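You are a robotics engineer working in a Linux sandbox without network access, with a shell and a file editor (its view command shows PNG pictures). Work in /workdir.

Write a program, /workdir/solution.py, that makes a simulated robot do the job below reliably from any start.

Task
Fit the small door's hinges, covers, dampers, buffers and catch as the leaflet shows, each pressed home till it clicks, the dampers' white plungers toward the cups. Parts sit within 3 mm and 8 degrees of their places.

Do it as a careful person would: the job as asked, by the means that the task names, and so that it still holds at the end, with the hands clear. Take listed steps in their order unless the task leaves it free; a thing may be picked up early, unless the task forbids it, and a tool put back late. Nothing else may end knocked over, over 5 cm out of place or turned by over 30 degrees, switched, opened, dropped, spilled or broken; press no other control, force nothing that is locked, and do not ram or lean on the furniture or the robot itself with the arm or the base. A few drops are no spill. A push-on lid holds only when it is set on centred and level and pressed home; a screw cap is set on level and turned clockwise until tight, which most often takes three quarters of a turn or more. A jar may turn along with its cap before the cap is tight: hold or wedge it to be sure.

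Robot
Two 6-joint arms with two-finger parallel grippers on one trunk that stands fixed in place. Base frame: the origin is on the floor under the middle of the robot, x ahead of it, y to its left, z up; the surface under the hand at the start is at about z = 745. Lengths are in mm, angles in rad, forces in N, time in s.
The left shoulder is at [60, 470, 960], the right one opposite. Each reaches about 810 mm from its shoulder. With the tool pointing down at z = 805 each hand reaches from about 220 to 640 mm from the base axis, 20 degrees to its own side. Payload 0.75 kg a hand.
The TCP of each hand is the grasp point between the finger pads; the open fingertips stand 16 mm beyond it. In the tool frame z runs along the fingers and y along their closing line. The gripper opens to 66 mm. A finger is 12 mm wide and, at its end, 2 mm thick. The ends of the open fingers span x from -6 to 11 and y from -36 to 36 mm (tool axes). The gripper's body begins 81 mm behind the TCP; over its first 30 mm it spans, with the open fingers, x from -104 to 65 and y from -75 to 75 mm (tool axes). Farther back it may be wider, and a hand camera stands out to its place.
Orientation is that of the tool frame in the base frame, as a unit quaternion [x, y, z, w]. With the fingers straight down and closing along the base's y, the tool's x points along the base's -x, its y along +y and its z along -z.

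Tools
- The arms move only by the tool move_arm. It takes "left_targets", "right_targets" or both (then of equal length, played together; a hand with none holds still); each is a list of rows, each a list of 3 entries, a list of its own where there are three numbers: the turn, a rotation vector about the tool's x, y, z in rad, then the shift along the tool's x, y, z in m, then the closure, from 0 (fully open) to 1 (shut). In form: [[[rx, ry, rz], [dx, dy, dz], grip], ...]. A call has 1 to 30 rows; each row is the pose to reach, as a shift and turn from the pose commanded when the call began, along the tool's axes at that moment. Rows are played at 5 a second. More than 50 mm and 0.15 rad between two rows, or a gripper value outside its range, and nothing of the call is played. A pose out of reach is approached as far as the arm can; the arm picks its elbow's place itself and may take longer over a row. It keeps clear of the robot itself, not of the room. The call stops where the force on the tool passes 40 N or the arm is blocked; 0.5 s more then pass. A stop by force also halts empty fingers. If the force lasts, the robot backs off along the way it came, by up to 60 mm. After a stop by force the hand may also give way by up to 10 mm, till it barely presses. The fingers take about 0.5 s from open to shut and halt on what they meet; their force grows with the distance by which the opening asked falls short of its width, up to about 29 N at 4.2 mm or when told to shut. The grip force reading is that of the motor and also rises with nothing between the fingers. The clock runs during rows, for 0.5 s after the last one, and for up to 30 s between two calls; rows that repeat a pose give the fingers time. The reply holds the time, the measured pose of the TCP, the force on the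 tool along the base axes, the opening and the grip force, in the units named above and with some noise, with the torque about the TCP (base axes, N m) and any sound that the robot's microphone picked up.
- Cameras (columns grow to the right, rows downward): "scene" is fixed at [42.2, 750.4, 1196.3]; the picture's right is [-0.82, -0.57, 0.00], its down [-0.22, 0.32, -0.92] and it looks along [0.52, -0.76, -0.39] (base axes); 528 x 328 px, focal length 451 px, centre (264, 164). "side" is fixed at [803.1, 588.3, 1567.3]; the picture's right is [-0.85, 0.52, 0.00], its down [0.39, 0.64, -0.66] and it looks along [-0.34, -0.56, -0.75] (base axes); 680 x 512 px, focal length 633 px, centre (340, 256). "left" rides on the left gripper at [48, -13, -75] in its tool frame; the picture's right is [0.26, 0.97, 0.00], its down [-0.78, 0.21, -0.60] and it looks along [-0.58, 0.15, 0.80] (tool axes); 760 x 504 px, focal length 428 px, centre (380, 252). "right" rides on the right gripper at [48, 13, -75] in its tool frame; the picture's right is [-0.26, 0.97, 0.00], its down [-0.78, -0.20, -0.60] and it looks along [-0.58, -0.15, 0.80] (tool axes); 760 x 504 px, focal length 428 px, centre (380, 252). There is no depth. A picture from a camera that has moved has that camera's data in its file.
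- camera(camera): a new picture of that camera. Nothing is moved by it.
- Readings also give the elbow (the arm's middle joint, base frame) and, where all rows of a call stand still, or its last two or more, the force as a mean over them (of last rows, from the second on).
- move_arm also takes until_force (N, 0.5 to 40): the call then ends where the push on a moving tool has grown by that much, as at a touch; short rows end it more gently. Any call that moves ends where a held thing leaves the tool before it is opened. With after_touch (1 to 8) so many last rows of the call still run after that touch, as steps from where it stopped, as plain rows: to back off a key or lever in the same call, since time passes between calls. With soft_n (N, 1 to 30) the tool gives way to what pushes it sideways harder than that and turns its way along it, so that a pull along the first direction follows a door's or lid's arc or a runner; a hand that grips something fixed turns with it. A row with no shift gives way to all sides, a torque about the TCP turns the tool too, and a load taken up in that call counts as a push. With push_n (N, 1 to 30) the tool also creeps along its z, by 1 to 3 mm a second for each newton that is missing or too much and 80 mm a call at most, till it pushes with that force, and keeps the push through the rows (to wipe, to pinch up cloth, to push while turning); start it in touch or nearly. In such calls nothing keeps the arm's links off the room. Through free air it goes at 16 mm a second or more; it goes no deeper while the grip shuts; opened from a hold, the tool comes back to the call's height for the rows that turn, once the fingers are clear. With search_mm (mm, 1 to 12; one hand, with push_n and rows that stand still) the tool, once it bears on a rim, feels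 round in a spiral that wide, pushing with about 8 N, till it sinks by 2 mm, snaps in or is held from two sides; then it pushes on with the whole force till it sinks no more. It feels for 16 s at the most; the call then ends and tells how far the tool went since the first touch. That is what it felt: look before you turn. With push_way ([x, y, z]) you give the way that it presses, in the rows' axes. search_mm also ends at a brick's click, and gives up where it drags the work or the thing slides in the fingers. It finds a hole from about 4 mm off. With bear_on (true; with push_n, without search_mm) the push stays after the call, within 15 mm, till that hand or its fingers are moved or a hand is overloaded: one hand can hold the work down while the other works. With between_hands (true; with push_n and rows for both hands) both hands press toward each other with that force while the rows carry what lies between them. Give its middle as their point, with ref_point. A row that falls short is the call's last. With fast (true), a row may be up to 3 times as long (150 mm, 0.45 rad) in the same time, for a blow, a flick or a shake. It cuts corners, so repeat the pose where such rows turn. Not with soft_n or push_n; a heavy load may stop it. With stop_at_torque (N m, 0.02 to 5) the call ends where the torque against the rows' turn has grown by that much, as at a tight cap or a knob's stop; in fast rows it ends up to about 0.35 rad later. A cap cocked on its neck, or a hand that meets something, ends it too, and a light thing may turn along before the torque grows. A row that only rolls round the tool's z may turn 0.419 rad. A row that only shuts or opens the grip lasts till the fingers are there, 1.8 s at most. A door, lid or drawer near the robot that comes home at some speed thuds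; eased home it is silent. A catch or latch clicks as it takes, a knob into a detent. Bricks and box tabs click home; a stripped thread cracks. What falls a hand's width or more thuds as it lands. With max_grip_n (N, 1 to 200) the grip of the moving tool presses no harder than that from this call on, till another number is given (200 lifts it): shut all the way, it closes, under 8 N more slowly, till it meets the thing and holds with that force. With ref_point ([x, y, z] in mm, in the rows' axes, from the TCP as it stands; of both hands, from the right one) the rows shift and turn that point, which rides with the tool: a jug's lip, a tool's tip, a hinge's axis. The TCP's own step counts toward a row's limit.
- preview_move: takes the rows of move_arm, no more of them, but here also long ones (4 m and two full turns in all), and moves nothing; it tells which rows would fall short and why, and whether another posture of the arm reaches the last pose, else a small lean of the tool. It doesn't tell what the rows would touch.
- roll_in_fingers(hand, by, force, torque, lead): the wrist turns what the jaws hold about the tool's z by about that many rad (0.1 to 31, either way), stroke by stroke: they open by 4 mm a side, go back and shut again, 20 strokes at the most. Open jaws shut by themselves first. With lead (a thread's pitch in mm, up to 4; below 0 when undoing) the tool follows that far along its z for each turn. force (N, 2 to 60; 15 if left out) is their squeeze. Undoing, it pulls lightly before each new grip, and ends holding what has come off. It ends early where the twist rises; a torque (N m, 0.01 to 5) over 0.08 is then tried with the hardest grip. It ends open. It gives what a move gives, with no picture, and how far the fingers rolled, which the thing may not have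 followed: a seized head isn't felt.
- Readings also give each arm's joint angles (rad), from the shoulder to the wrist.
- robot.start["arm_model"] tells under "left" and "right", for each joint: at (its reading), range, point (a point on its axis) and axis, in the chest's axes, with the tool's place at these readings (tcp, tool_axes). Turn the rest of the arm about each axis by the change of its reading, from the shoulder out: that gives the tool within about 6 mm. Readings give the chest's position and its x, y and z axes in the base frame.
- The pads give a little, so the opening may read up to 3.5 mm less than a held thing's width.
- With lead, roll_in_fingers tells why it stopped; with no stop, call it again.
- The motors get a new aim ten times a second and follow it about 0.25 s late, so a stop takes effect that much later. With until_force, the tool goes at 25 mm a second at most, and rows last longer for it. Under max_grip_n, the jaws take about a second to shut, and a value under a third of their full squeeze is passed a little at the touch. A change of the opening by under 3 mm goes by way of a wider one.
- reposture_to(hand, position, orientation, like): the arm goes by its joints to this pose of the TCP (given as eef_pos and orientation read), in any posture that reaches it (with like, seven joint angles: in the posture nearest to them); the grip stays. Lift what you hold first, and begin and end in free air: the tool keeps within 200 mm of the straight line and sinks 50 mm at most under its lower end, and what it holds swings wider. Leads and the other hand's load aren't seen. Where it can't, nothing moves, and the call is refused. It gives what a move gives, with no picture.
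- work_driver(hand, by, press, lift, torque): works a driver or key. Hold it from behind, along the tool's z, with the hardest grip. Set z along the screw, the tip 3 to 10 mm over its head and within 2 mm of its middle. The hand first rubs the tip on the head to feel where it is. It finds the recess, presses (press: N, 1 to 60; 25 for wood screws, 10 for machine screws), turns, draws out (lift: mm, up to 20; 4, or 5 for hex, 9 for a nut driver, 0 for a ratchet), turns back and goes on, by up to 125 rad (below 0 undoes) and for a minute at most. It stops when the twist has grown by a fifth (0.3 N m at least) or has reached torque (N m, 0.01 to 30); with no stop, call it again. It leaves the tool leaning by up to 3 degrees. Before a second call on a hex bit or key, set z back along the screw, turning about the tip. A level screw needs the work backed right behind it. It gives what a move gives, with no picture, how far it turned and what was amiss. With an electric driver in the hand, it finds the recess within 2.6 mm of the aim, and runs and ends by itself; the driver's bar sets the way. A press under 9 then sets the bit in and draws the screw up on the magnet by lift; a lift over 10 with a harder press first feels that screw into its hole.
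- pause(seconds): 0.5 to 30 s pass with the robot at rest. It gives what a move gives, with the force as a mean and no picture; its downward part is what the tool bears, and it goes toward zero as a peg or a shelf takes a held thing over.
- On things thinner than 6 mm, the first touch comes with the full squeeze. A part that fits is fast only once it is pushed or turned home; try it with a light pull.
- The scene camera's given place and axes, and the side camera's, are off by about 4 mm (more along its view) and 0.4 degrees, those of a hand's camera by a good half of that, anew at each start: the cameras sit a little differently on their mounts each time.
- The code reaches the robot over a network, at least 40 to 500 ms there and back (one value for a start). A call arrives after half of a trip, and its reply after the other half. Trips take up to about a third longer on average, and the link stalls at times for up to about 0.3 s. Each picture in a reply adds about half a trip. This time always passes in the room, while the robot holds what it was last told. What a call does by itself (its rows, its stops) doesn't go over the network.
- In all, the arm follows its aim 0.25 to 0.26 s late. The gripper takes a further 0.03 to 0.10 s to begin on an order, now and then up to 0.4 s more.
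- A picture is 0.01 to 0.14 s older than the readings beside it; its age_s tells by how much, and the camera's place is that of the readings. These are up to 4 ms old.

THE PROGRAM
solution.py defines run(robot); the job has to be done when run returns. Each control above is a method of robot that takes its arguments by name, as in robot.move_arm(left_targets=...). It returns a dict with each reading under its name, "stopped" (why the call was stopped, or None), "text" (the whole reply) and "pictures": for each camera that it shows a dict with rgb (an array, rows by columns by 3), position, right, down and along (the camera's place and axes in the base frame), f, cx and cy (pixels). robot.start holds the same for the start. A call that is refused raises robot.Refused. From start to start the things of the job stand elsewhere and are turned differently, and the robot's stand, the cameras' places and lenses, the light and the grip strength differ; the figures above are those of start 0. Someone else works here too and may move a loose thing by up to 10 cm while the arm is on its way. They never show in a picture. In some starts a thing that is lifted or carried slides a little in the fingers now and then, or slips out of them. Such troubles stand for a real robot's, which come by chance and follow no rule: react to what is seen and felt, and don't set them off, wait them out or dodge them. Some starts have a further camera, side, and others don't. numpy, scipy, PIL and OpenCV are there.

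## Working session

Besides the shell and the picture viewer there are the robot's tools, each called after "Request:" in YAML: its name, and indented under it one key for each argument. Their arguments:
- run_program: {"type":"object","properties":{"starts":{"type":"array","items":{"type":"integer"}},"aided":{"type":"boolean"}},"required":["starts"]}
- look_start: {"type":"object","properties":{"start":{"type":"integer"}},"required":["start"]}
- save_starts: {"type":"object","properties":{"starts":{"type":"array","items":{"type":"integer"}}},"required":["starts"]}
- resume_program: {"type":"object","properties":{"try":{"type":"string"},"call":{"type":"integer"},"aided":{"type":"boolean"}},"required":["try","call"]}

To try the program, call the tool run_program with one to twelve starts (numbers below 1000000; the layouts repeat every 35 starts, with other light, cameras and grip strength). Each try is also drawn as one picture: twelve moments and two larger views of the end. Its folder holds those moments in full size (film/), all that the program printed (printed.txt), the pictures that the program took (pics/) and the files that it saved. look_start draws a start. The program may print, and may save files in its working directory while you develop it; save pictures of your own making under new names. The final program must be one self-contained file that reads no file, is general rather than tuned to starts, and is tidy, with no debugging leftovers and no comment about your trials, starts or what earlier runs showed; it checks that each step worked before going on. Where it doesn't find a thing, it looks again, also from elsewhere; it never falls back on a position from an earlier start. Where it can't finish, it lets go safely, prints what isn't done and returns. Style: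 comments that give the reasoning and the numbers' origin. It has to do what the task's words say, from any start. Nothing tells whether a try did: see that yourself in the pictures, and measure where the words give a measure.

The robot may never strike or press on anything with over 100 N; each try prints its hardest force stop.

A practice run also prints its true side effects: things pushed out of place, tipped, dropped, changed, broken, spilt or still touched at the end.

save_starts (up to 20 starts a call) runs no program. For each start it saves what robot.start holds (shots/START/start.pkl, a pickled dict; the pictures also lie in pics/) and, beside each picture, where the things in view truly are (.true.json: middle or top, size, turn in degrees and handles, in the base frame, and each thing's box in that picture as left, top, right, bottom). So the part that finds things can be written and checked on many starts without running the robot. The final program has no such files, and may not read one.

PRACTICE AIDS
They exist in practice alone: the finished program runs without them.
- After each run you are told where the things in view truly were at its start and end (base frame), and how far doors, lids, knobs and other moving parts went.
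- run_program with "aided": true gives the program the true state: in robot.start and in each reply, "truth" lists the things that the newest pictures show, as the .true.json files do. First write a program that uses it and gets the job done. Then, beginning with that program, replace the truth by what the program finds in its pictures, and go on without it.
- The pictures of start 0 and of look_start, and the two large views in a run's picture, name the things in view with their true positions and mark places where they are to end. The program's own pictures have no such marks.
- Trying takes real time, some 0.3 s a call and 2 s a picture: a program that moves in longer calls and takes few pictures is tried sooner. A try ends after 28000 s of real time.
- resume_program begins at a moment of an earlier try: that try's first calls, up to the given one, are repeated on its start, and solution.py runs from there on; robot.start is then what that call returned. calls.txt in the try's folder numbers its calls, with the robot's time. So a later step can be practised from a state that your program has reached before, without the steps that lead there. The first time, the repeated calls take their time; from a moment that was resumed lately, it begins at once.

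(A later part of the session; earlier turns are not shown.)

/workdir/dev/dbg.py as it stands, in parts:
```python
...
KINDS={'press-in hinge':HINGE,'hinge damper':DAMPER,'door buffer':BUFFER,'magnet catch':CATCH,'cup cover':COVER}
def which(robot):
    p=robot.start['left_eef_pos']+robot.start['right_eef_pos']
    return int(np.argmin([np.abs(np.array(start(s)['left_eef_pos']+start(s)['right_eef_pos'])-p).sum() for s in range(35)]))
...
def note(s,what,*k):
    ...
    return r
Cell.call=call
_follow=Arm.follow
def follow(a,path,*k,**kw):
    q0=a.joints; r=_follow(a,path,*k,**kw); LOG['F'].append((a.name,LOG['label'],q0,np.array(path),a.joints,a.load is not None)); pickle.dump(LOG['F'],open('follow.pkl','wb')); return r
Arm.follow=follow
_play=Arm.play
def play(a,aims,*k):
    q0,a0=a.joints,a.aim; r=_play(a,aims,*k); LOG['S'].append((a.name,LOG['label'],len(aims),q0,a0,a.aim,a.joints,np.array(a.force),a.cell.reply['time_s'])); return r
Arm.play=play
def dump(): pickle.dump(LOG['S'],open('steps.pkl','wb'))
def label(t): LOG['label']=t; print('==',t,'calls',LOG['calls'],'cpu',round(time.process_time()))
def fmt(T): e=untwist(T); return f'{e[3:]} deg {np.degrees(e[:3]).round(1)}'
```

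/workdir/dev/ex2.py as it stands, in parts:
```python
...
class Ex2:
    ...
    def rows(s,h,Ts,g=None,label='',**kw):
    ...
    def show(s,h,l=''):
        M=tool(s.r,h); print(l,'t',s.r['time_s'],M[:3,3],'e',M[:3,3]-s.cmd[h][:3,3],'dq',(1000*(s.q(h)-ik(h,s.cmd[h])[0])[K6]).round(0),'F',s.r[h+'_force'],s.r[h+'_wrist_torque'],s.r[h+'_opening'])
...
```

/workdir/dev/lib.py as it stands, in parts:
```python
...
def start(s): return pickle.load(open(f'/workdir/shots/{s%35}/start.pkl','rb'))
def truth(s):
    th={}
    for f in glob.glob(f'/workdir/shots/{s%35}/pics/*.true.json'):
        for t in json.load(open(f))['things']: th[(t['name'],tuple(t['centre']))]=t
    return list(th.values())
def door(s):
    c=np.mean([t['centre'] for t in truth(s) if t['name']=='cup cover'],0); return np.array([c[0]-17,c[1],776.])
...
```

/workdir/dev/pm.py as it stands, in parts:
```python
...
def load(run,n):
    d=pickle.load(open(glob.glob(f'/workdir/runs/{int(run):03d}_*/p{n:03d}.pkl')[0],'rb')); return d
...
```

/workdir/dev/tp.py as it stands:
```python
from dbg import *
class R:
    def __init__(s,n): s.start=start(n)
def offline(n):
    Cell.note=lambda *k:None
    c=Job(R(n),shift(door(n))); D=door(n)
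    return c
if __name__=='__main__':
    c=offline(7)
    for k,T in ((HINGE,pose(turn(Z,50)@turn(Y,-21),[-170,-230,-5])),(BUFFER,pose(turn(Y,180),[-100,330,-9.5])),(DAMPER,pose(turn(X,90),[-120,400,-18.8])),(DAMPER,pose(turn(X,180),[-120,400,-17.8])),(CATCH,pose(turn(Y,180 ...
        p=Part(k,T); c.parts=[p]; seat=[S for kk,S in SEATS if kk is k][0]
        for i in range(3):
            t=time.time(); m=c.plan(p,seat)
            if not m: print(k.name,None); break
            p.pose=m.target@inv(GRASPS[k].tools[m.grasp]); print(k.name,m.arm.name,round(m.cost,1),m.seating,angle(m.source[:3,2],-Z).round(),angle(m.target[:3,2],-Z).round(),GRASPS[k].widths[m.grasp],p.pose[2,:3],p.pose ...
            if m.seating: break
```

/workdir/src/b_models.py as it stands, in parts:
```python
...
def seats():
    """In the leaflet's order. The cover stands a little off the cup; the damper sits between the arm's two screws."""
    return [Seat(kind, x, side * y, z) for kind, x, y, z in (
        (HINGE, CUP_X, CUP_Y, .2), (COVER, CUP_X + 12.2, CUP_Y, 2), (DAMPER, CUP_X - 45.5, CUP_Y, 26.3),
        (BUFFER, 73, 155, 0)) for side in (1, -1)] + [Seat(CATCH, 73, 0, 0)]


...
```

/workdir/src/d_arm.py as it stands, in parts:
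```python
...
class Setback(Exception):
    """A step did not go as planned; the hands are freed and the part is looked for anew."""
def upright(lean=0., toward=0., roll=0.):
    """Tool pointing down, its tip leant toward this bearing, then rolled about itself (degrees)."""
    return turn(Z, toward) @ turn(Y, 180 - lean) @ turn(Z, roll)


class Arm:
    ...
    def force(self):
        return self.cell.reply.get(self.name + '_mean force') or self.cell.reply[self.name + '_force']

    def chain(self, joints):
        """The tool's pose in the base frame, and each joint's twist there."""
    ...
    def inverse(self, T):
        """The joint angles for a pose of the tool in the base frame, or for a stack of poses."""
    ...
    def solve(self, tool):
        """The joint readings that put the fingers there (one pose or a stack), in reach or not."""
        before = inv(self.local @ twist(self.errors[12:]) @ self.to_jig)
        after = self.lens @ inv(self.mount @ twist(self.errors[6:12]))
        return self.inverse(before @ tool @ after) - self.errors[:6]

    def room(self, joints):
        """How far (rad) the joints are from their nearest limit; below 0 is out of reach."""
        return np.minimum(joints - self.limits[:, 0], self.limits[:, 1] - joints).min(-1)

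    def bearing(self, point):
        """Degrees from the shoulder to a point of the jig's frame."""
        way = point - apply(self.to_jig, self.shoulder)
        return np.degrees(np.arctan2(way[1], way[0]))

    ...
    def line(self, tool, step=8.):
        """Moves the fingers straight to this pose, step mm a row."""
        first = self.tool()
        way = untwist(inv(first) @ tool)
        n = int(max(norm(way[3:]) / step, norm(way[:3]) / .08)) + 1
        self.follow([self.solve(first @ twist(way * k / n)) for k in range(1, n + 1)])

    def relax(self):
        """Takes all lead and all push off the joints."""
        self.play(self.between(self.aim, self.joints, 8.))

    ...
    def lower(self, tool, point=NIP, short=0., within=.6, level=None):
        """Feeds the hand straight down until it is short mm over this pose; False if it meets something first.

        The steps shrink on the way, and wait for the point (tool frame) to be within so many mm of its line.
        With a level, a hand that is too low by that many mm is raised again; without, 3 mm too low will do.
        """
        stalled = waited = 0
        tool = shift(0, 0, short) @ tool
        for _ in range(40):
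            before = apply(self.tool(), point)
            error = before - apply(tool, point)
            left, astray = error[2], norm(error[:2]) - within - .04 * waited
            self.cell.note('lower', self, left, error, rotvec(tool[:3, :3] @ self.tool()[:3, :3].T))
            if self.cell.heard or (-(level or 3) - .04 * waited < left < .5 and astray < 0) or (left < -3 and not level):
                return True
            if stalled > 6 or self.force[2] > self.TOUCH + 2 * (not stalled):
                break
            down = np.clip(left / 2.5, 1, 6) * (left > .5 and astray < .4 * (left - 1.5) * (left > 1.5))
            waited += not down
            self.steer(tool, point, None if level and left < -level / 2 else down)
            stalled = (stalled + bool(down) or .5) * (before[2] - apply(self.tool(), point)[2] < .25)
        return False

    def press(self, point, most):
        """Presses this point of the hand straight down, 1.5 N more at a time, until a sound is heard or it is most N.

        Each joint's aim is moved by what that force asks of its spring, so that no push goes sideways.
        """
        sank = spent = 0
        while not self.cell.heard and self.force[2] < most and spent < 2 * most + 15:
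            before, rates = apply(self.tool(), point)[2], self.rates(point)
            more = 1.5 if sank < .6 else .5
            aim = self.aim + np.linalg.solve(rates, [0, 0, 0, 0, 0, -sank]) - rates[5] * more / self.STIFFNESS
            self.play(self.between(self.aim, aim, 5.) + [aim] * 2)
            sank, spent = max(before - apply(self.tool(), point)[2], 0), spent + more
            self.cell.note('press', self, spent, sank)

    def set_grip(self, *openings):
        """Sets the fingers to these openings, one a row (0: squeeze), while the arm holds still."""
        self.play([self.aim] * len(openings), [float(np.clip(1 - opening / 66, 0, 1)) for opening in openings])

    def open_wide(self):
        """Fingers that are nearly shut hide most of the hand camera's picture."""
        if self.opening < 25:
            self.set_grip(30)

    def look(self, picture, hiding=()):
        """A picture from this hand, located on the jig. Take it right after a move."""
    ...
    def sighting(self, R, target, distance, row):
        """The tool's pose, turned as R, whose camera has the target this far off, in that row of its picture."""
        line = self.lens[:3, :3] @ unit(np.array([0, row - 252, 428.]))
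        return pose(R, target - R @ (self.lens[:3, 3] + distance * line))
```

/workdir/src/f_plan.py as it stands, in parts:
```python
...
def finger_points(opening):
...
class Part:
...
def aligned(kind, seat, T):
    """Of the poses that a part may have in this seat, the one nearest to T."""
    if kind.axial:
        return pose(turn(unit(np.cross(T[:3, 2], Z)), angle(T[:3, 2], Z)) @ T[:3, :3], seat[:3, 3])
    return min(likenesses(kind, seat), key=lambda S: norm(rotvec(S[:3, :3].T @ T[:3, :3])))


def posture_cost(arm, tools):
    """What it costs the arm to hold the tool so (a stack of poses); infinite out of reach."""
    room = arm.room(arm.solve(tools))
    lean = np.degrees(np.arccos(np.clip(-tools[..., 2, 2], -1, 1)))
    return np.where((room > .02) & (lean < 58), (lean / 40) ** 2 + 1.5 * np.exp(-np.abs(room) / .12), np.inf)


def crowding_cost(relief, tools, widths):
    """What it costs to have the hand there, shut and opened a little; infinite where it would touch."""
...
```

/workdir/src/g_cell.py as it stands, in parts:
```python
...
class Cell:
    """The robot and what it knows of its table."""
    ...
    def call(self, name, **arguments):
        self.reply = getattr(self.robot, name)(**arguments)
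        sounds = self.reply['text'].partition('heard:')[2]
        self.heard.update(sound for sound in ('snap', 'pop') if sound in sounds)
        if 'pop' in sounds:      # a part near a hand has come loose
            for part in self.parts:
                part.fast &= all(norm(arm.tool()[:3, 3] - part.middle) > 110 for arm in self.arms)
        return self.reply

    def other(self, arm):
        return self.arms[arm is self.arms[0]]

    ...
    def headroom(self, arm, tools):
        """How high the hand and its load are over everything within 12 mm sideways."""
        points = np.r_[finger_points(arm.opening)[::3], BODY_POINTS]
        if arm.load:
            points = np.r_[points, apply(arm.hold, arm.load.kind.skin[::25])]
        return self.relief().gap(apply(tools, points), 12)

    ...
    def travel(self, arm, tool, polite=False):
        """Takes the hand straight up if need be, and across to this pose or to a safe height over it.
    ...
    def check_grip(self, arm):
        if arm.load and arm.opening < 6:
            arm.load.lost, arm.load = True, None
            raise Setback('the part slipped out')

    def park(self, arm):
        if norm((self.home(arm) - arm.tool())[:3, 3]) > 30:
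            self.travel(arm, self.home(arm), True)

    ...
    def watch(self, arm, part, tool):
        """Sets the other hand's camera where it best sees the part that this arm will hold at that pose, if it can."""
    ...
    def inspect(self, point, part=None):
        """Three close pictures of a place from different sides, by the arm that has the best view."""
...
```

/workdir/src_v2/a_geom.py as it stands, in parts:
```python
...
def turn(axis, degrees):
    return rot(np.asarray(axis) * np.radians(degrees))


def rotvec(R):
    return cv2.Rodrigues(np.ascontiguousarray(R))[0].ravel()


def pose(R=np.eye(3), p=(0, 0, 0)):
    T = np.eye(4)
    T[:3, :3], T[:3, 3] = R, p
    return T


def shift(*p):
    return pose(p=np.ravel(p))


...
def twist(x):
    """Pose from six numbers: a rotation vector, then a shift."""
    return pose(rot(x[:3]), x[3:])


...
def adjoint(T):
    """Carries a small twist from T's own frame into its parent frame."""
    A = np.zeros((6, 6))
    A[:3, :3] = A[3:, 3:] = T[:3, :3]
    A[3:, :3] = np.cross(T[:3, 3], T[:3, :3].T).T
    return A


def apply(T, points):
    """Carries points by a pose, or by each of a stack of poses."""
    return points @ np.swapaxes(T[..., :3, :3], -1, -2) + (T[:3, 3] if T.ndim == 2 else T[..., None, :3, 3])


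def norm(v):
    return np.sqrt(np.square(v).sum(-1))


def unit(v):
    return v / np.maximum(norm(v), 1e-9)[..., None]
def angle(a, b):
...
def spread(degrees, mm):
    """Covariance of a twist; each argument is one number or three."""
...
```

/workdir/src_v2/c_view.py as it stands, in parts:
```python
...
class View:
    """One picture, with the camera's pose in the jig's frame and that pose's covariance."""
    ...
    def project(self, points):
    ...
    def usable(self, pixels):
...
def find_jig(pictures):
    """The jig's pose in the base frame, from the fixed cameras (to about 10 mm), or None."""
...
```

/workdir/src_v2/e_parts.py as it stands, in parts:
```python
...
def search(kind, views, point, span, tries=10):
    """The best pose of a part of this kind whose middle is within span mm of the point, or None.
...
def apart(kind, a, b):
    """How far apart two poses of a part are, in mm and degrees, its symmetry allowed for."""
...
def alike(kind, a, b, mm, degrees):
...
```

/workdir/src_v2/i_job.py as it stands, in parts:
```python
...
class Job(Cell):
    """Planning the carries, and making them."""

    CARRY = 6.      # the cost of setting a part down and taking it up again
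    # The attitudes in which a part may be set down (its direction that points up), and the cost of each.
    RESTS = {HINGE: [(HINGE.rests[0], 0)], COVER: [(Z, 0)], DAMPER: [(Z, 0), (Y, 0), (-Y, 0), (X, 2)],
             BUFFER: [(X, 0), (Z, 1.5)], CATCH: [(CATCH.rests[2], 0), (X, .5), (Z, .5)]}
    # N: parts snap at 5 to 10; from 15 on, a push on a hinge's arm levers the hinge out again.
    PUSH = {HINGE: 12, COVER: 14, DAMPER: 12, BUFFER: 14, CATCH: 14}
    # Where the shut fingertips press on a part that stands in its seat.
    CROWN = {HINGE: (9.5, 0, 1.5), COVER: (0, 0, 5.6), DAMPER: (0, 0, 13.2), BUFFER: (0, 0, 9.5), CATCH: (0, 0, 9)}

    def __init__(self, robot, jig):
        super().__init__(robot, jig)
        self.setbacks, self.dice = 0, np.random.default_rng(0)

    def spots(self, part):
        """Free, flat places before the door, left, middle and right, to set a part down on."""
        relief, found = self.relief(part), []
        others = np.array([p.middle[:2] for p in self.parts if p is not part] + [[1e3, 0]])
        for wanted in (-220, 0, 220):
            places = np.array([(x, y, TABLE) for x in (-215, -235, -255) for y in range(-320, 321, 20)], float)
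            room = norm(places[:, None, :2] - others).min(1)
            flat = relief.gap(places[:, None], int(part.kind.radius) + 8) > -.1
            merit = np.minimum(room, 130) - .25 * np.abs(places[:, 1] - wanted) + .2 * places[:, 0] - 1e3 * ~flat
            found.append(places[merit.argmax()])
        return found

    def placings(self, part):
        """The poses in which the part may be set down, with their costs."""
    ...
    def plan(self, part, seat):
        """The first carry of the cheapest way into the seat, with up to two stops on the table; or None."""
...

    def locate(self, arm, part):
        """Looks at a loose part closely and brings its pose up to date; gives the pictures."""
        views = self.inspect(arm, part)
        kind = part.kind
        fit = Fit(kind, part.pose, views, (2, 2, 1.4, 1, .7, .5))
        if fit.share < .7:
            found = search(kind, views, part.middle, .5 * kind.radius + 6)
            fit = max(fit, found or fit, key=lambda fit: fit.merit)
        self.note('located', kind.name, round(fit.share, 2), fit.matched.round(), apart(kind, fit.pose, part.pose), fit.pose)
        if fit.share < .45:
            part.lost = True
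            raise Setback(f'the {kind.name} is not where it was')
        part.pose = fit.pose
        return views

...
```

```bash
cd /workdir && cat > dev/ed.py <<'EOF'
def sub(path,a,b):
    path='/workdir/src/'+path; s=open(path).read(); assert s.count(a)==1,(path,a,s.count(a)); open(path,'w').write(s.replace(a,b))
def between(path,a,b,new):
    path='/workdir/src/'+path; s=open(path).read(); i=s.index(a); j=s.index(b,i) if b else len(s); open(path,'w').write(s[:i]+new+s[j:])
EOF
cd dev && python - <<'EOF'
from ed import *
p='d_arm.py'
sub(p,"        stalled = waited = 0\n","        stalled, waited, moving = 0, 0, True\n")
sub(p,"self.TOUCH + 2 * (not stalled):","self.TOUCH + 2 * moving:")
sub(p,"            stalled = (stalled + bool(down) or .5) * (before[2] - apply(self.tool(), point)[2] < .25)\n",
"            moving = before[2] - apply(self.tool(), point)[2] > .25\n            stalled = 0 if moving else stalled + bool(down)\n")
p='i_job.py'
between(p,"    # N: parts snap","    def spots(",'''    # N: parts snap at 5 to 10, and slide in the fingers from 14 on. From 15 on, a push on a hinge's arm
    # (or on its damper) levers the hinge out again.
    PUSH = 12
    # Where the shut fingertips press on a part that stands in its seat, and how hard at the most.
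    CROWN = {HINGE: ((9.5, 0, 1.5), 22), COVER: ((0, 0, 5.6), 20), DAMPER: ((4, 0, 13.2), 13),
             BUFFER: ((0, 0, 9.5), 20), CATCH: ((0, 0, 9), 20)}

    def __init__(self, robot, jig):
        super().__init__(robot, jig)
        self.seats, self.setbacks, self.dice = seats(), 0, np.random.default_rng(0)

''')
between(p,"    def locate(",None,'''    def locate(self, part):
        """Looks at a part closely and brings its pose up to date; gives the pictures."""
        kind, views = part.kind, self.inspect(part.middle, part)
        fit = Fit(kind, part.pose, views, (2, 2, 1.4, 1, .7, .5))
        if fit.share < kind.plain + .1 or kind.axial:
            fit = max(fit, search(kind, views, part.middle, .5 * kind.radius + 6) or fit, key=lambda fit: fit.merit)
        self.note('located', kind.name, round(fit.share, 2), fit.matched.round(), np.round(apart(kind, fit.pose, part.pose), 1), fit.pose)
        if fit.share < kind.plain - .15:
            part.lost = True
            raise Setback(f'the {kind.name} is not where it was')
        part.pose = fit.pose
        return views

    def pick(self, part, move, views):
        arm, kind, tool = move.arm, part.kind, move.source
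        width, relief = GRASPS[kind].widths[move.grasp], self.relief(part)
        spare = next((s for s in (14, 10, 7) if relief.gap(apply(tool, finger_points(width + s)), 2) > .7), 5)
        arm.set_grip(width + spare)
        self.travel(arm, shift(0, 0, 30) @ tool)
        # A last look: someone may have moved it meanwhile.
        fit = Fit(kind, part.pose, views + [self.look(arm, part)], (1.4, 1, .5))
        self.note('last look', fit.matched.round(), fit.total.round(), inv(part.pose) @ fit.pose)
        if fit.matched[-1] < .35 * fit.total[-1] - 3:
            raise Setback(f'the {kind.name} has moved')
        tool, part.pose = fit.pose @ inv(part.pose) @ tool, fit.pose
        self.heard.clear()
        if not arm.lower(tool, within=min(.15 * spare, 1.2), level=.8) and (arm.tool() - tool)[2, 3] > 2.5:
            raise Setback(f'the fingers met something over the {kind.name}')
        arm.relax()
        arm.lower(tool, within=1.2, level=1.)
        arm.set_grip(*(width + np.array([4, 1, -2, -5, -5])), 0, 0)
        self.note('closed', arm.opening, width, inv(tool) @ arm.tool())
        # The pads give by up to 3.5 mm.
        if not -4.5 < arm.opening - width < 2:
            raise Setback(f'the fingers missed the {kind.name}')
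        # The fingers have centred the part between them, whatever their own error was.
        error = inv(arm.tool()) @ tool
        arm.load, arm.hold = part, shift(error[:3, 3] * [1, 0, 1]) @ inv(GRASPS[kind].tools[move.grasp])
        part.pokes = 0
        arm.line(shift(0, 0, 15) @ arm.tool(), 5)
        self.check_grip(arm)

    def find_hold(self, arm, eyes, trusting=True):
        """Measures how the part sits in the fingers, where it may have slid; False if it is not seen there."""
        self.check_grip(arm)
        part, kind = arm.load, arm.load.kind
        views, reaches = self.looks(eyes, part), (3, 2, 1.4, 1, .7, .5)
        part.pose = arm.tool() @ arm.hold
        # The pads leave it free to slide along them and to swing about the closing line.
        carry = adjoint(inv(arm.hold) @ shift(NIP))
        firm, slid = (carry @ spread(*sizes) @ carry.T for sizes in (([.6, 1, .6], .4), ([1.5, 8, 1.5], [2.5, .8, 2.5])))
        fit = Fit(kind, part.pose, views, reaches, (part.pose, slid))
        if fit.share < kind.plain:
            guesses = [arm.tool() @ shift(NIP + [x, 0, z]) @ pose(turn(Y, swing)) @ shift(-NIP) @ arm.hold
                       for x, z in ((0, 0), (-4, 0), (4, 0), (0, -4), (0, 4)) for swing in (-30, -15, 0, 15, 30)]
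            fit = max([fit] + [Fit(kind, g, views, reaches, (g, slid)) for g in guesses], key=lambda fit: fit.merit)
        self.note('hold', kind.name, (fit.matched / fit.total).round(2), fit.total.round(), inv(part.pose) @ fit.pose, np.sqrt(fit.doubt.diagonal()[3:]), arm.opening)
        if trusting:      # unless the pictures speak against it, it still sits as it was taken
            unmoved = Fit(kind, part.pose, views, reaches[2:], (part.pose, firm))
            self.note('firm', (unmoved.matched / unmoved.total).round(2), inv(part.pose) @ unmoved.pose)
            fit = unmoved if unmoved.share > fit.share - .04 else fit
        if fit.share > .35:
            part.pose, arm.hold = fit.pose, inv(arm.tool()) @ fit.pose
        return fit.share > .35

    def let_go(self, arm):
        """Opens the fingers a little and lifts the hand off."""
        arm.relax()
        if arm.load:
            arm.load.pose, arm.load = arm.tool() @ arm.hold, None
        arm.set_grip(*(arm.opening + np.array([0, 3, 9, 9])))
        arm.line(shift(0, 0, 25) @ arm.tool(), 6)

    def set_down(self, arm, goal):
        """Puts the held part on the table; goal is the part's pose there."""
        self.travel(arm, shift(0, 0, 25) @ goal @ inv(arm.hold))
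        tool = goal @ inv(arm.hold)
        self.find_hold(arm, [arm])
        # A part that has slid is set down as it now sits, unless the hand can follow it.
        if np.isfinite(self.hand_cost(arm, (goal @ inv(arm.hold))[None]))[0]:
            tool = goal @ inv(arm.hold)
        lowest = apply(tool, np.r_[apply(arm.hold, arm.load.kind.corners), finger_points(arm.opening)])[:, 2].min()
        self.heard.clear()
        arm.lower(shift(0, 0, TABLE - lowest) @ tool, short=-1.5, within=2)
        self.let_go(arm)

    def hand_cost(self, arm, tools, leeway=1.):
        """What it costs to have the loaded hand there; its fingers may reach too low by leeway mm."""
        return posture_cost(arm, tools) + crowding_cost(
            self.relief(), shift(0, 0, leeway) @ tools, np.full(len(tools), arm.opening))

    def put_away(self, arm):
        """Gets rid of the held part, at rest on the table if the hand can turn it so, or else as it is held."""
        part = arm.load
        goals, costs = map(np.array, zip(*self.placings(part)))
        costs = costs + self.hand_cost(arm, goals @ inv(arm.hold))
        if not np.isfinite(costs).any():
            goals = np.array([pose(upright(0, arm.bearing(spot)), spot + 20 * Z) for spot in self.spots(part)]) @ arm.hold
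            costs = posture_cost(arm, goals @ inv(arm.hold))
        self.set_down(arm, goals[costs.argmin()])

    def insert(self, arm, seat, goal):
        """Brings the held part into its seat, presses it and lets go."""
        part, kind = arm.load, arm.load.kind
        self.travel(arm, shift(0, 0, kind.depth + 25) @ goal @ inv(arm.hold))
        watched = self.watch(arm, part, shift(0, 0, kind.depth + 6) @ goal @ inv(arm.hold))
        eyes = [arm] + [self.other(arm)] * watched
        self.heard.clear()
        arm.lower(goal @ inv(arm.hold), short=kind.depth + 7, within=2)
        for attempt in range(5):
            arm.relax()
            if not self.find_hold(arm, eyes, attempt == 0):
                raise Setback(f'the {kind.name} is not seen in the fingers')
            goal = aligned(kind, seat.pose, part.pose)
            tool, tip = goal @ inv(arm.hold), apply(arm.hold, -kind.depth * Z)
            if not np.isfinite(self.hand_cost(arm, tool[None], max(kind.depth / 2, 1.5)))[0]:
                raise Setback(f'the {kind.name} has slid too far in the fingers')
            if norm(rotvec(tool[:3, :3].T @ arm.tool()[:3, :3])) > .06:      # turn first, and measure anew
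                arm.line(shift(0, 0, kind.depth + 9) @ tool)
                continue

            def entered():
                return kind.depth + goal[2, 3] - (arm.tool() @ arm.hold)[2, 3]

            # Only the chamfers, about 1 mm wide, guide it in. On the rim it is not pressed: it would swing.
            if arm.lower(tool, tip, kind.depth + 1, .35):
                arm.lower(tool, tip, max(kind.depth - 3.5, 0), .5)
            if entered() > 3 and kind.depth > 5:
                arm.lower(tool, tip, 1.5, 1.5)
            elif entered() > .8:
                arm.press(tip, 6)
            home = entered() > min(3.5, kind.depth - 2.5)
            if home:
                arm.press(tip, self.PUSH)
            self.note('inserted', kind.name, attempt, home, self.heard, inv(goal) @ arm.tool() @ arm.hold)
            # What stands in a hole can be let go of and poked; a cover or a damper would shift.
            if self.heard or (home and (kind not in (COVER, DAMPER) or attempt > 1)):
                break
            arm.relax()
            arm.line(shift(0, 0, kind.depth + 8) @ tool, 5)
        else:
            raise Setback(f'the {kind.name} does not enter')
        self.let_go(arm)
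        self.examine(part, seat, eyes, self.heard == {'snap'})

    def poke(self, part, seat):
        """Presses a part that stands in its seat with the shut fingertips."""
        crown, most = self.CROWN[part.kind]
        crown, corners, choices = apply(part.pose, np.array(crown)), finger_points(0), []
        corners = corners[corners[:, 2] == FINGER_TIP]
        for arm, lean, swing, roll in itertools.product(self.arms, range(0, 56, 5), (-25, 0, 25), range(-90, 91, 30)):
            R = upright(lean, arm.bearing(crown) + swing, roll)
            tip = corners[corners @ R[2] < (corners @ R[2]).min() + .6].mean(0)
            choices.append((arm, pose(R, crown - R @ tip), tip))
        tools = np.array([tool for _, tool, _ in choices])
        costs = np.concatenate([posture_cost(arm, shift(0, 0, -3) @ own) for arm, own in zip(self.arms, np.split(tools, 2))])
        costs += crowding_cost(self.relief(), shift(0, 0, 3) @ tools, np.zeros(len(tools))) + 2 * tools[:, 2, 0] ** 2
        part.pokes += 1
        if not np.isfinite(costs).any():
            raise Setback(f'no way to press the {part.kind.name}')
        arm, tool, tip = choices[costs.argmin()]
        self.note('poke', arm.name, angle(tool[:3, 2], -Z).round(), tip, costs.min())
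        arm.open_wide()
        self.travel(arm, shift(0, 0, 25) @ tool)
        self.look(arm)
        arm.set_grip(0, 0)
        self.heard.clear()
        if arm.lower(tool, tip, 2, .7):
            arm.lower(tool, tip, -1, 1.2)
        arm.press(tip, most)
        pressed = arm.force[2] > .8 * most and norm((apply(arm.tool(), tip) - crown)[:2]) < 4
        self.note('poked', self.heard, apply(arm.tool(), tip) - crown, arm.force)
        arm.relax()
        arm.line(shift(0, 0, 25) @ arm.tool(), 6)
        self.examine(part, seat, [], self.heard == {'snap'}, pressed)

    def examine(self, part, seat, eyes, snapped, pressed=False):
        """Looks whether a part is home.

        A snap is not always heard; one that has not snapped springs back by 1.3 mm, however hard it was pressed.
        """
        kind, goal = part.kind, aligned(part.kind, seat.pose, part.pose)
        fit = eyes and Fit(kind, goal, self.looks(eyes, part), (3, 2, 1.4, 1, .7, .5), (goal, spread(6, 3)))
        if len(eyes) > 1 and fit.share > kind.plain:
            part.pose = fit.pose
        else:
            self.locate(part)
        proud = part.pose[2, 3] - seat.pose[2, 3]
        part.fast = alike(kind, part.pose, seat.pose, 3, 6) and (snapped or (pressed and proud < .7))
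        self.note('RESULT', kind.name, part.fast, self.heard, fit and (fit.matched / fit.total).round(2), inv(aligned(kind, seat.pose, part.pose)) @ part.pose)

    def standing(self, seat):
        """The part that stands in this seat, pressed home or not; or None."""
        for part in self.parts:
            if part.kind is seat.kind and not part.lost and all(part is not arm.load for arm in self.arms):
                off = (part.pose - seat.pose)[:3, 3]
                if part.fast and norm(off) < 10 or (norm(off[:2]) < 2.5 and off[2] < max(part.kind.depth - 2, 2.5) and
                                                    apart(part.kind, part.pose, seat.pose)[1] < 14):
                    return part
        return None

    def carry(self, seat):
        """One carry toward filling this seat."""
        kind = seat.kind
        taken = [self.standing(other) for other in self.seats if other is not seat]
        parts = [p for p in self.parts if p.kind is kind and not p.lost and p not in taken]
        parts = [p for p in parts if norm(p.pose[:3, 3] - seat.pose[:3, 3]) < 45] or parts      # first what is in the way
        moves = [self.plan(part, seat.pose) for part in parts]
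        if not parts:
            raise Setback(f'no {kind.name} is in sight')
        part = parts[np.argmin([move.cost if move else 1e3 + self.dice.random() for move in moves])]
        views = self.locate(part)
        move = self.plan(part, seat.pose)
        if move is None:
            raise Setback(f'no way to take the {kind.name}')
        self.note('move', move.arm.name, round(move.cost, 1), move.seating, move.grasp, 'leans', angle(move.source[:3, 2], -Z).round(), angle(move.target[:3, 2], -Z).round())
        self.pick(part, move, views)
        goal = move.target @ inv(GRASPS[kind].tools[move.grasp])
        if move.seating:
            self.insert(move.arm, seat, goal)
        else:
            self.set_down(move.arm, goal)

    def free_hands(self):
        """After a setback: what is still held is put away, and the hands are lifted clear."""
        for arm in self.arms:
            try:
                self.check_grip(arm)
                if arm.load:
                    self.put_away(arm)
            except Setback as setback:
                self.note('in free_hands', setback)
                if arm.load:      # down as far as it goes, wherever that is
                    self.heard.clear()
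                    arm.lower(shift(0, 0, -self.headroom(arm, arm.tool())) @ arm.tool(), within=3)
            if arm.load or arm.grip > .95:
                self.let_go(arm)

    def fill(self, seat):
        """One step toward having a part home in this seat."""
        seat.tries += 1
        try:
            self.free_hands()
            part = self.standing(seat)
            if part and part.pokes < 2:
                self.poke(part, seat)
            else:
                self.carry(seat)
        except Setback as setback:
            self.note('SETBACK', setback)
            self.setbacks += 1

    def undone(self):
        return [seat for seat in self.seats if not getattr(self.standing(seat), 'fast', False)]
''')
EOF
cat > exp2.py <<'EOF'
from dbg import *
def run(robot):
    sys.stdout=open('log.txt','w',1)
    c=Job(robot,find_jig(robot.start['pictures'])); s=which(robot); D=door(s); print('layout',s); V=[]; label('survey')
    for a in c.arms: c.park(a)
    for a in c.arms:
        for x,y,roll in ((-120,80,30),(-120,200,30),(-60,300,30),(-40,360,0),(-60,400,-30),(-160,240,-30)):
            t=np.array([x,a.side*y,-25.]); T=np.array([a.sighting(upright(lean,a.bearing(t),-a.side*roll),t,360,215) for lean in (-20,-10,0,10,20,30)])
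            c.travel(a,T[np.argmax(a.room(a.solve(T))>.03)]); V.append(c.look(a))
    for t in truth(s):
        if t['name'] in KINDS:
            k=KINDS[t['name']]; p=np.array(t['centre'])-D
            if k is COVER: c.parts.append(Part(k,shift(17,np.sign(p[1])*245,-9.8))); continue
            W=sorted([v for v in V if v.usable(v.project(p))],key=lambda v:norm(v.pose[:3,3]-p))[:4]; f=search(k,W,p,.5*k.radius+3)
            c.parts.append(Part(k,f.pose if f else shift(p-k.middle)))
    last=None
    while 1:
        todo=[t for t in c.undone() if t.tries<8 and not (t.kind in(COVER,DAMPER) and any(u.kind is HINGE and u.pose[1,3]==t.pose[1,3] for u in c.undone()))]
        if not todo: break
        seat=todo[0]
        if seat is not last: c.setbacks=0
        last=seat; label(f'{seat.name[4:]} {seat.tries}'); c.fill(seat); dump()
    c.free_hands()
    for a in c.arms: c.park(a)
    label('end'); print('UNDONE',[t.name for t in c.undone()])
EOF
sed -i "s/seat=\[S for kk,S in SEATS if kk is k\]\[0\]/seat=[S.pose for S in seats() if S.kind is k][0]/" tp.py
python - <<'EOF'
s=open('/workdir/dev/dbg.py').read()
s=s.replace("Cell.call=call\n","""Cell.call=call
_looks=Cell.looks
def looks(s,arms,without=None):
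    cam=s.robot.camera
    class R:
        def __getattr__(self,k): return getattr(robot,k)
        def camera(self,**kw):
            r=cam(**kw)
            if 'heard' in r['text']: print('   >> CAMERA',r['text'])
            return r
    robot=s.robot; s.robot=R()
    try: return _looks(s,arms,without)
    finally: s.robot=robot
Cell.looks=looks
""")
open('/workdir/dev/dbg.py','w').write(s)
EOF
OMP_NUM_THREADS=1 python tp.py; pip list 2>/dev/null | grep -i -E "flake|lint"; cat > /workdir/solution.py <<'EOF'
import sys; sys.path.insert(0,'/workdir/dev')
from exp2 import run
EOF
```

```text
hinge right 6.4 False 4.0 4.0 17.7 [0.36 0.   0.93] [-215.33  -30.67  -14.32] 0.2
hinge left 0.4 True 16.0 5.0 17.7 [0. 0. 1.] [-72.5 110.    0.2] 0.0
buffer None
damper left 18.9 False 0.0 0.0 52.0 [0. 1. 0.] [-208.95  217.42  -18.8 ] 0.6
damper left 10.8 False 40.0 50.0 52.0 [ 0. -0.  1.] [-209.    219.94  -23.2 ] 0.6
damper left 0.1 True 0.0 0.0 24.4 [0. 0. 1.] [-118.   110.    26.3] 0.0
damper left 20.6 False 35.0 55.0 24.4 [1. 0. 0.] [-215.16  217.3   -11.  ] 0.6
damper left 8.8 False 40.0 50.0 24.4 [-0.  0.  1.] [-214.94  226.    -23.2 ] 0.6
damper left 0.1 True 0.0 0.0 24.4 [0. 0. 1.] [-118.   110.    26.3] 0.0
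catch left 14.7 False 40.0 50.0 20.5 [-1. -0.  0.] [-215.03   -0.45  -20.75] 3.2
catch right 4.5 True 50.0 40.0 20.5 [0. 0. 1.] [73.  0. -0.] 0.1
```

```bash
cd /workdir/dev && python - <<'EOF'
from ed import *
sub('i_job.py',"        corners = corners[corners[:, 2] == FINGER_TIP]\n","        crown[2] -= min(self.relief().gap(crown[None], 1) + 1, 0)      # a hinge may already wear its cover\n        corners = corners[corners[:, 2] == FINGER_TIP]\n")
sub('i_job.py',"HINGE: ((9.5, 0, 1.5), 22)","HINGE: ((10, 0, 1.5), 22)")
sub('g_cell.py',"""                part.fast &= all(norm(arm.tool()[:3, 3] - part.middle) > 110 for arm in self.arms)
""","""                if any(norm(arm.tool()[:3, 3] - part.middle) < 110 for arm in self.arms):
                    part.fast, part.pokes = False, 0
""")
EOF
cat > t.py <<'EOF'
# dry run of the Job's code paths with a fake robot
from tp import *
class Fake:
    class Refused(Exception): pass
    def __init__(s,n): s.start=start(n); s.r=dict(s.start); s.r['stopped']=None; s.r['text']=''
    def move_arm(s,**k):
        (h,rows),=k.items(); h=h[:-8]; a=[a for a in c.arms if a.name==h][0]
        T=s.cmd.setdefault(h,a.chain(a.aim-a.SAG)[0])@twist(np.r_[rows[-1][0],np.array(rows[-1][1])*1000]); s.cmd[h]=T
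        q=a.inverse(T)+a.SAG; q=np.clip(a.joints,q-a.DRAG,q+a.DRAG); T=a.chain(q)[0]; v=rotvec(T[:3,:3]); t=norm(v)
        s.r=dict(s.r); s.r[h+'_eef_pos']=T[:3,3].tolist(); s.r[h+'_orientation']=[*(unit(v)*np.sin(t/2)),np.cos(t/2)]; s.r[h+'_opening']=max(66*(1-rows[-1][2]),s.w); s.r[h+'_force']=[0,0,0]; return s.r
    def camera(s,camera): return dict(pictures={camera:s.start['pictures'][camera]})
r=Fake(7); r.cmd={}; r.w=17; Cell.note=lambda *k:None
c=Job(r,shift(door(7)))
def lk(arm,picture,hiding=()):
    v=View(picture); v.pose=arm.camera(arm.joints)[0]; return v
Arm.look=lk
for a in c.arms: c.park(a)
p=Part(HINGE,pose(turn(Z,50)@turn(Y,-21),[-170,230,-5])); b=Part(BUFFER,shift(73,155,1.3)); k=Part(CATCH,shift(73,0,1.3)); c.parts=[p,b,k]
c.locate=lambda part:c.inspect(part.middle,part)
c.find_hold=lambda *k:True
class F2(Fit):
    def __init__(s,kind,first,views,*k): s.pose=first; s.share=1; s.matched=s.total=np.ones(2)
import lib; lib.Fit=F2; Job.pick.__globals__['Fit']=F2
Cell.note=lambda s,w,*k: w not in('lower','press') and print(w,[x for x in k if np.ndim(x)<2])
c.fill(c.seats[0]); print(c.standing(c.seats[0]))
r.w=0
c.fill(c.seats[0]); c.fill(c.seats[6]); c.fill(c.seats[8])
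r.w=17; a=c.arms[0]; a.load=p; a.hold=inv(GRASPS[HINGE].tools[73]); c.free_hands(); print(p.pose)
EOF
OMP_NUM_THREADS=1 python t.py
```

```text
   >> ['']
   >> ['']
   >> ['']Traceback (most recent call last):
  File "/workdir/dev/t.py", line 25, in <module>
    c.fill(c.seats[0]); print(c.standing(c.seats[0]))
    ~~~~~~^^^^^^^^^^^^
  File "SOL", line 1706, in fill
    self.carry(seat)
    ~~~~~~~~~~^^^^^^
  File "SOL", line 1670, in carry
    views = self.locate(part)
  File "/workdir/dev/t.py", line 19, in <lambda>
    c.locate=lambda part:c.inspect(part.middle,part)
                         ~~~~~~~~~^^^^^^^^^^^^^^^^^^
  File "SOL", line 1375, in inspect
    views.append(self.look(arm, part))
                 ~~~~~~~~~^^^^^^^^^^^
  File "SOL", line 1317, in look
    return self.looks([arm], without)[0]
           ~~~~~~~~~~^^^^^^^^^^^^^^^^
  File "/workdir/dev/dbg.py", line 40, in looks
    try: return _looks(s,arms,without)
                ~~~~~~^^^^^^^^^^^^^^^^
  File "SOL", line 1301, in looks
    pictures = [self.robot.camera(camera=arm.name)['pictures'][arm.name] for arm in arms]
                ~~~~~~~~~~~~~~~~~^^^^^^^^^^^^^^^^^
  File "/workdir/dev/dbg.py", line 37, in camera
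    if 'heard' in r['text']: print('   >> CAMERA',r['text'])
                  ~^^^^^^^^
KeyError: 'text'
```

```bash
cd /workdir/dev && sed -i "s/return dict(pictures={camera/return dict(text='',pictures={camera/" t.py && cp t.py dry.py && OMP_NUM_THREADS=1 python t.py | grep -v ">>"
```

```text
move ['left', np.float64(0.4), True, np.int64(74), 'leans', np.float64(16.0), np.float64(5.0)]
last look [array([1., 1.]), array([1., 1.])]
closed [17, np.float64(17.7)]
inserted ['hinge', 0, np.True_, set()]
RESULT ['hinge', False, set(), array([1., 1.])]
<lib.Part object at 0x7f85a62f9160>
poke ['left', np.float64(10.0), array([ 7.04,  0.39, 15.  ]), np.float64(0.18442527164960076)]
poked [set(), array([  -3.66,    3.6 , -153.64]), [0, 0, 0]]
RESULT ['hinge', False, set(), []]
poke ['left', np.float64(20.0), array([ 3.6 , -0.92, 15.  ]), np.float64(0.7231293744713784)]
poked [set(), array([ -7.39,   4.57, -87.27]), [0, 0, 0]]
RESULT ['buffer', False, set(), []]
poke ['right', np.float64(40.0), array([ 3.6 ,  1.57, 15.  ]), np.float64(2.2069697993552344)]
poked [set(), array([ -9.89,  -7.83, -57.75]), [0, 0, 0]]
RESULT ['catch', False, set(), []]
[[  -0.81    0.49    0.31 -241.84]
 [  -0.46   -0.87    0.18  204.97]
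 [   0.36    0.      0.93  -15.52]
 [   0.      0.      0.      1.  ]]
```

```bash
cd /workdir/dev && python - <<'EOF'
from ed import *
sub('d_arm.py',"        sank = spent = 0\n","        sank = spent = depth = 0\n")
sub('d_arm.py',"spent < 2 * most + 15:","spent < 2 * most + 15 and depth < 12:")
sub('d_arm.py',"            sank, spent = max(before - apply(self.tool(), point)[2], 0), spent + more\n","            sank = max(before - apply(self.tool(), point)[2], 0)\n            spent, depth = spent + more, depth + sank\n")
EOF
cat > /workdir/dev/show.sh <<'EOF'
#!/bin/bash
# show.sh run start [more filter]
grep -v -E "^ +(low|prs|look)|last look|\* firm|\* closed|${3:-zzzz}" /workdir/runs/$1_start$2/log.txt | sed 's/np.float64//g; s/ calls [0-9]* cpu [0-9]*//; s/  */ /g; s/\[ /[/g' | cut -c1-170
EOF
chmod +x /workdir/dev/show.sh
```

```text
(no output)
```

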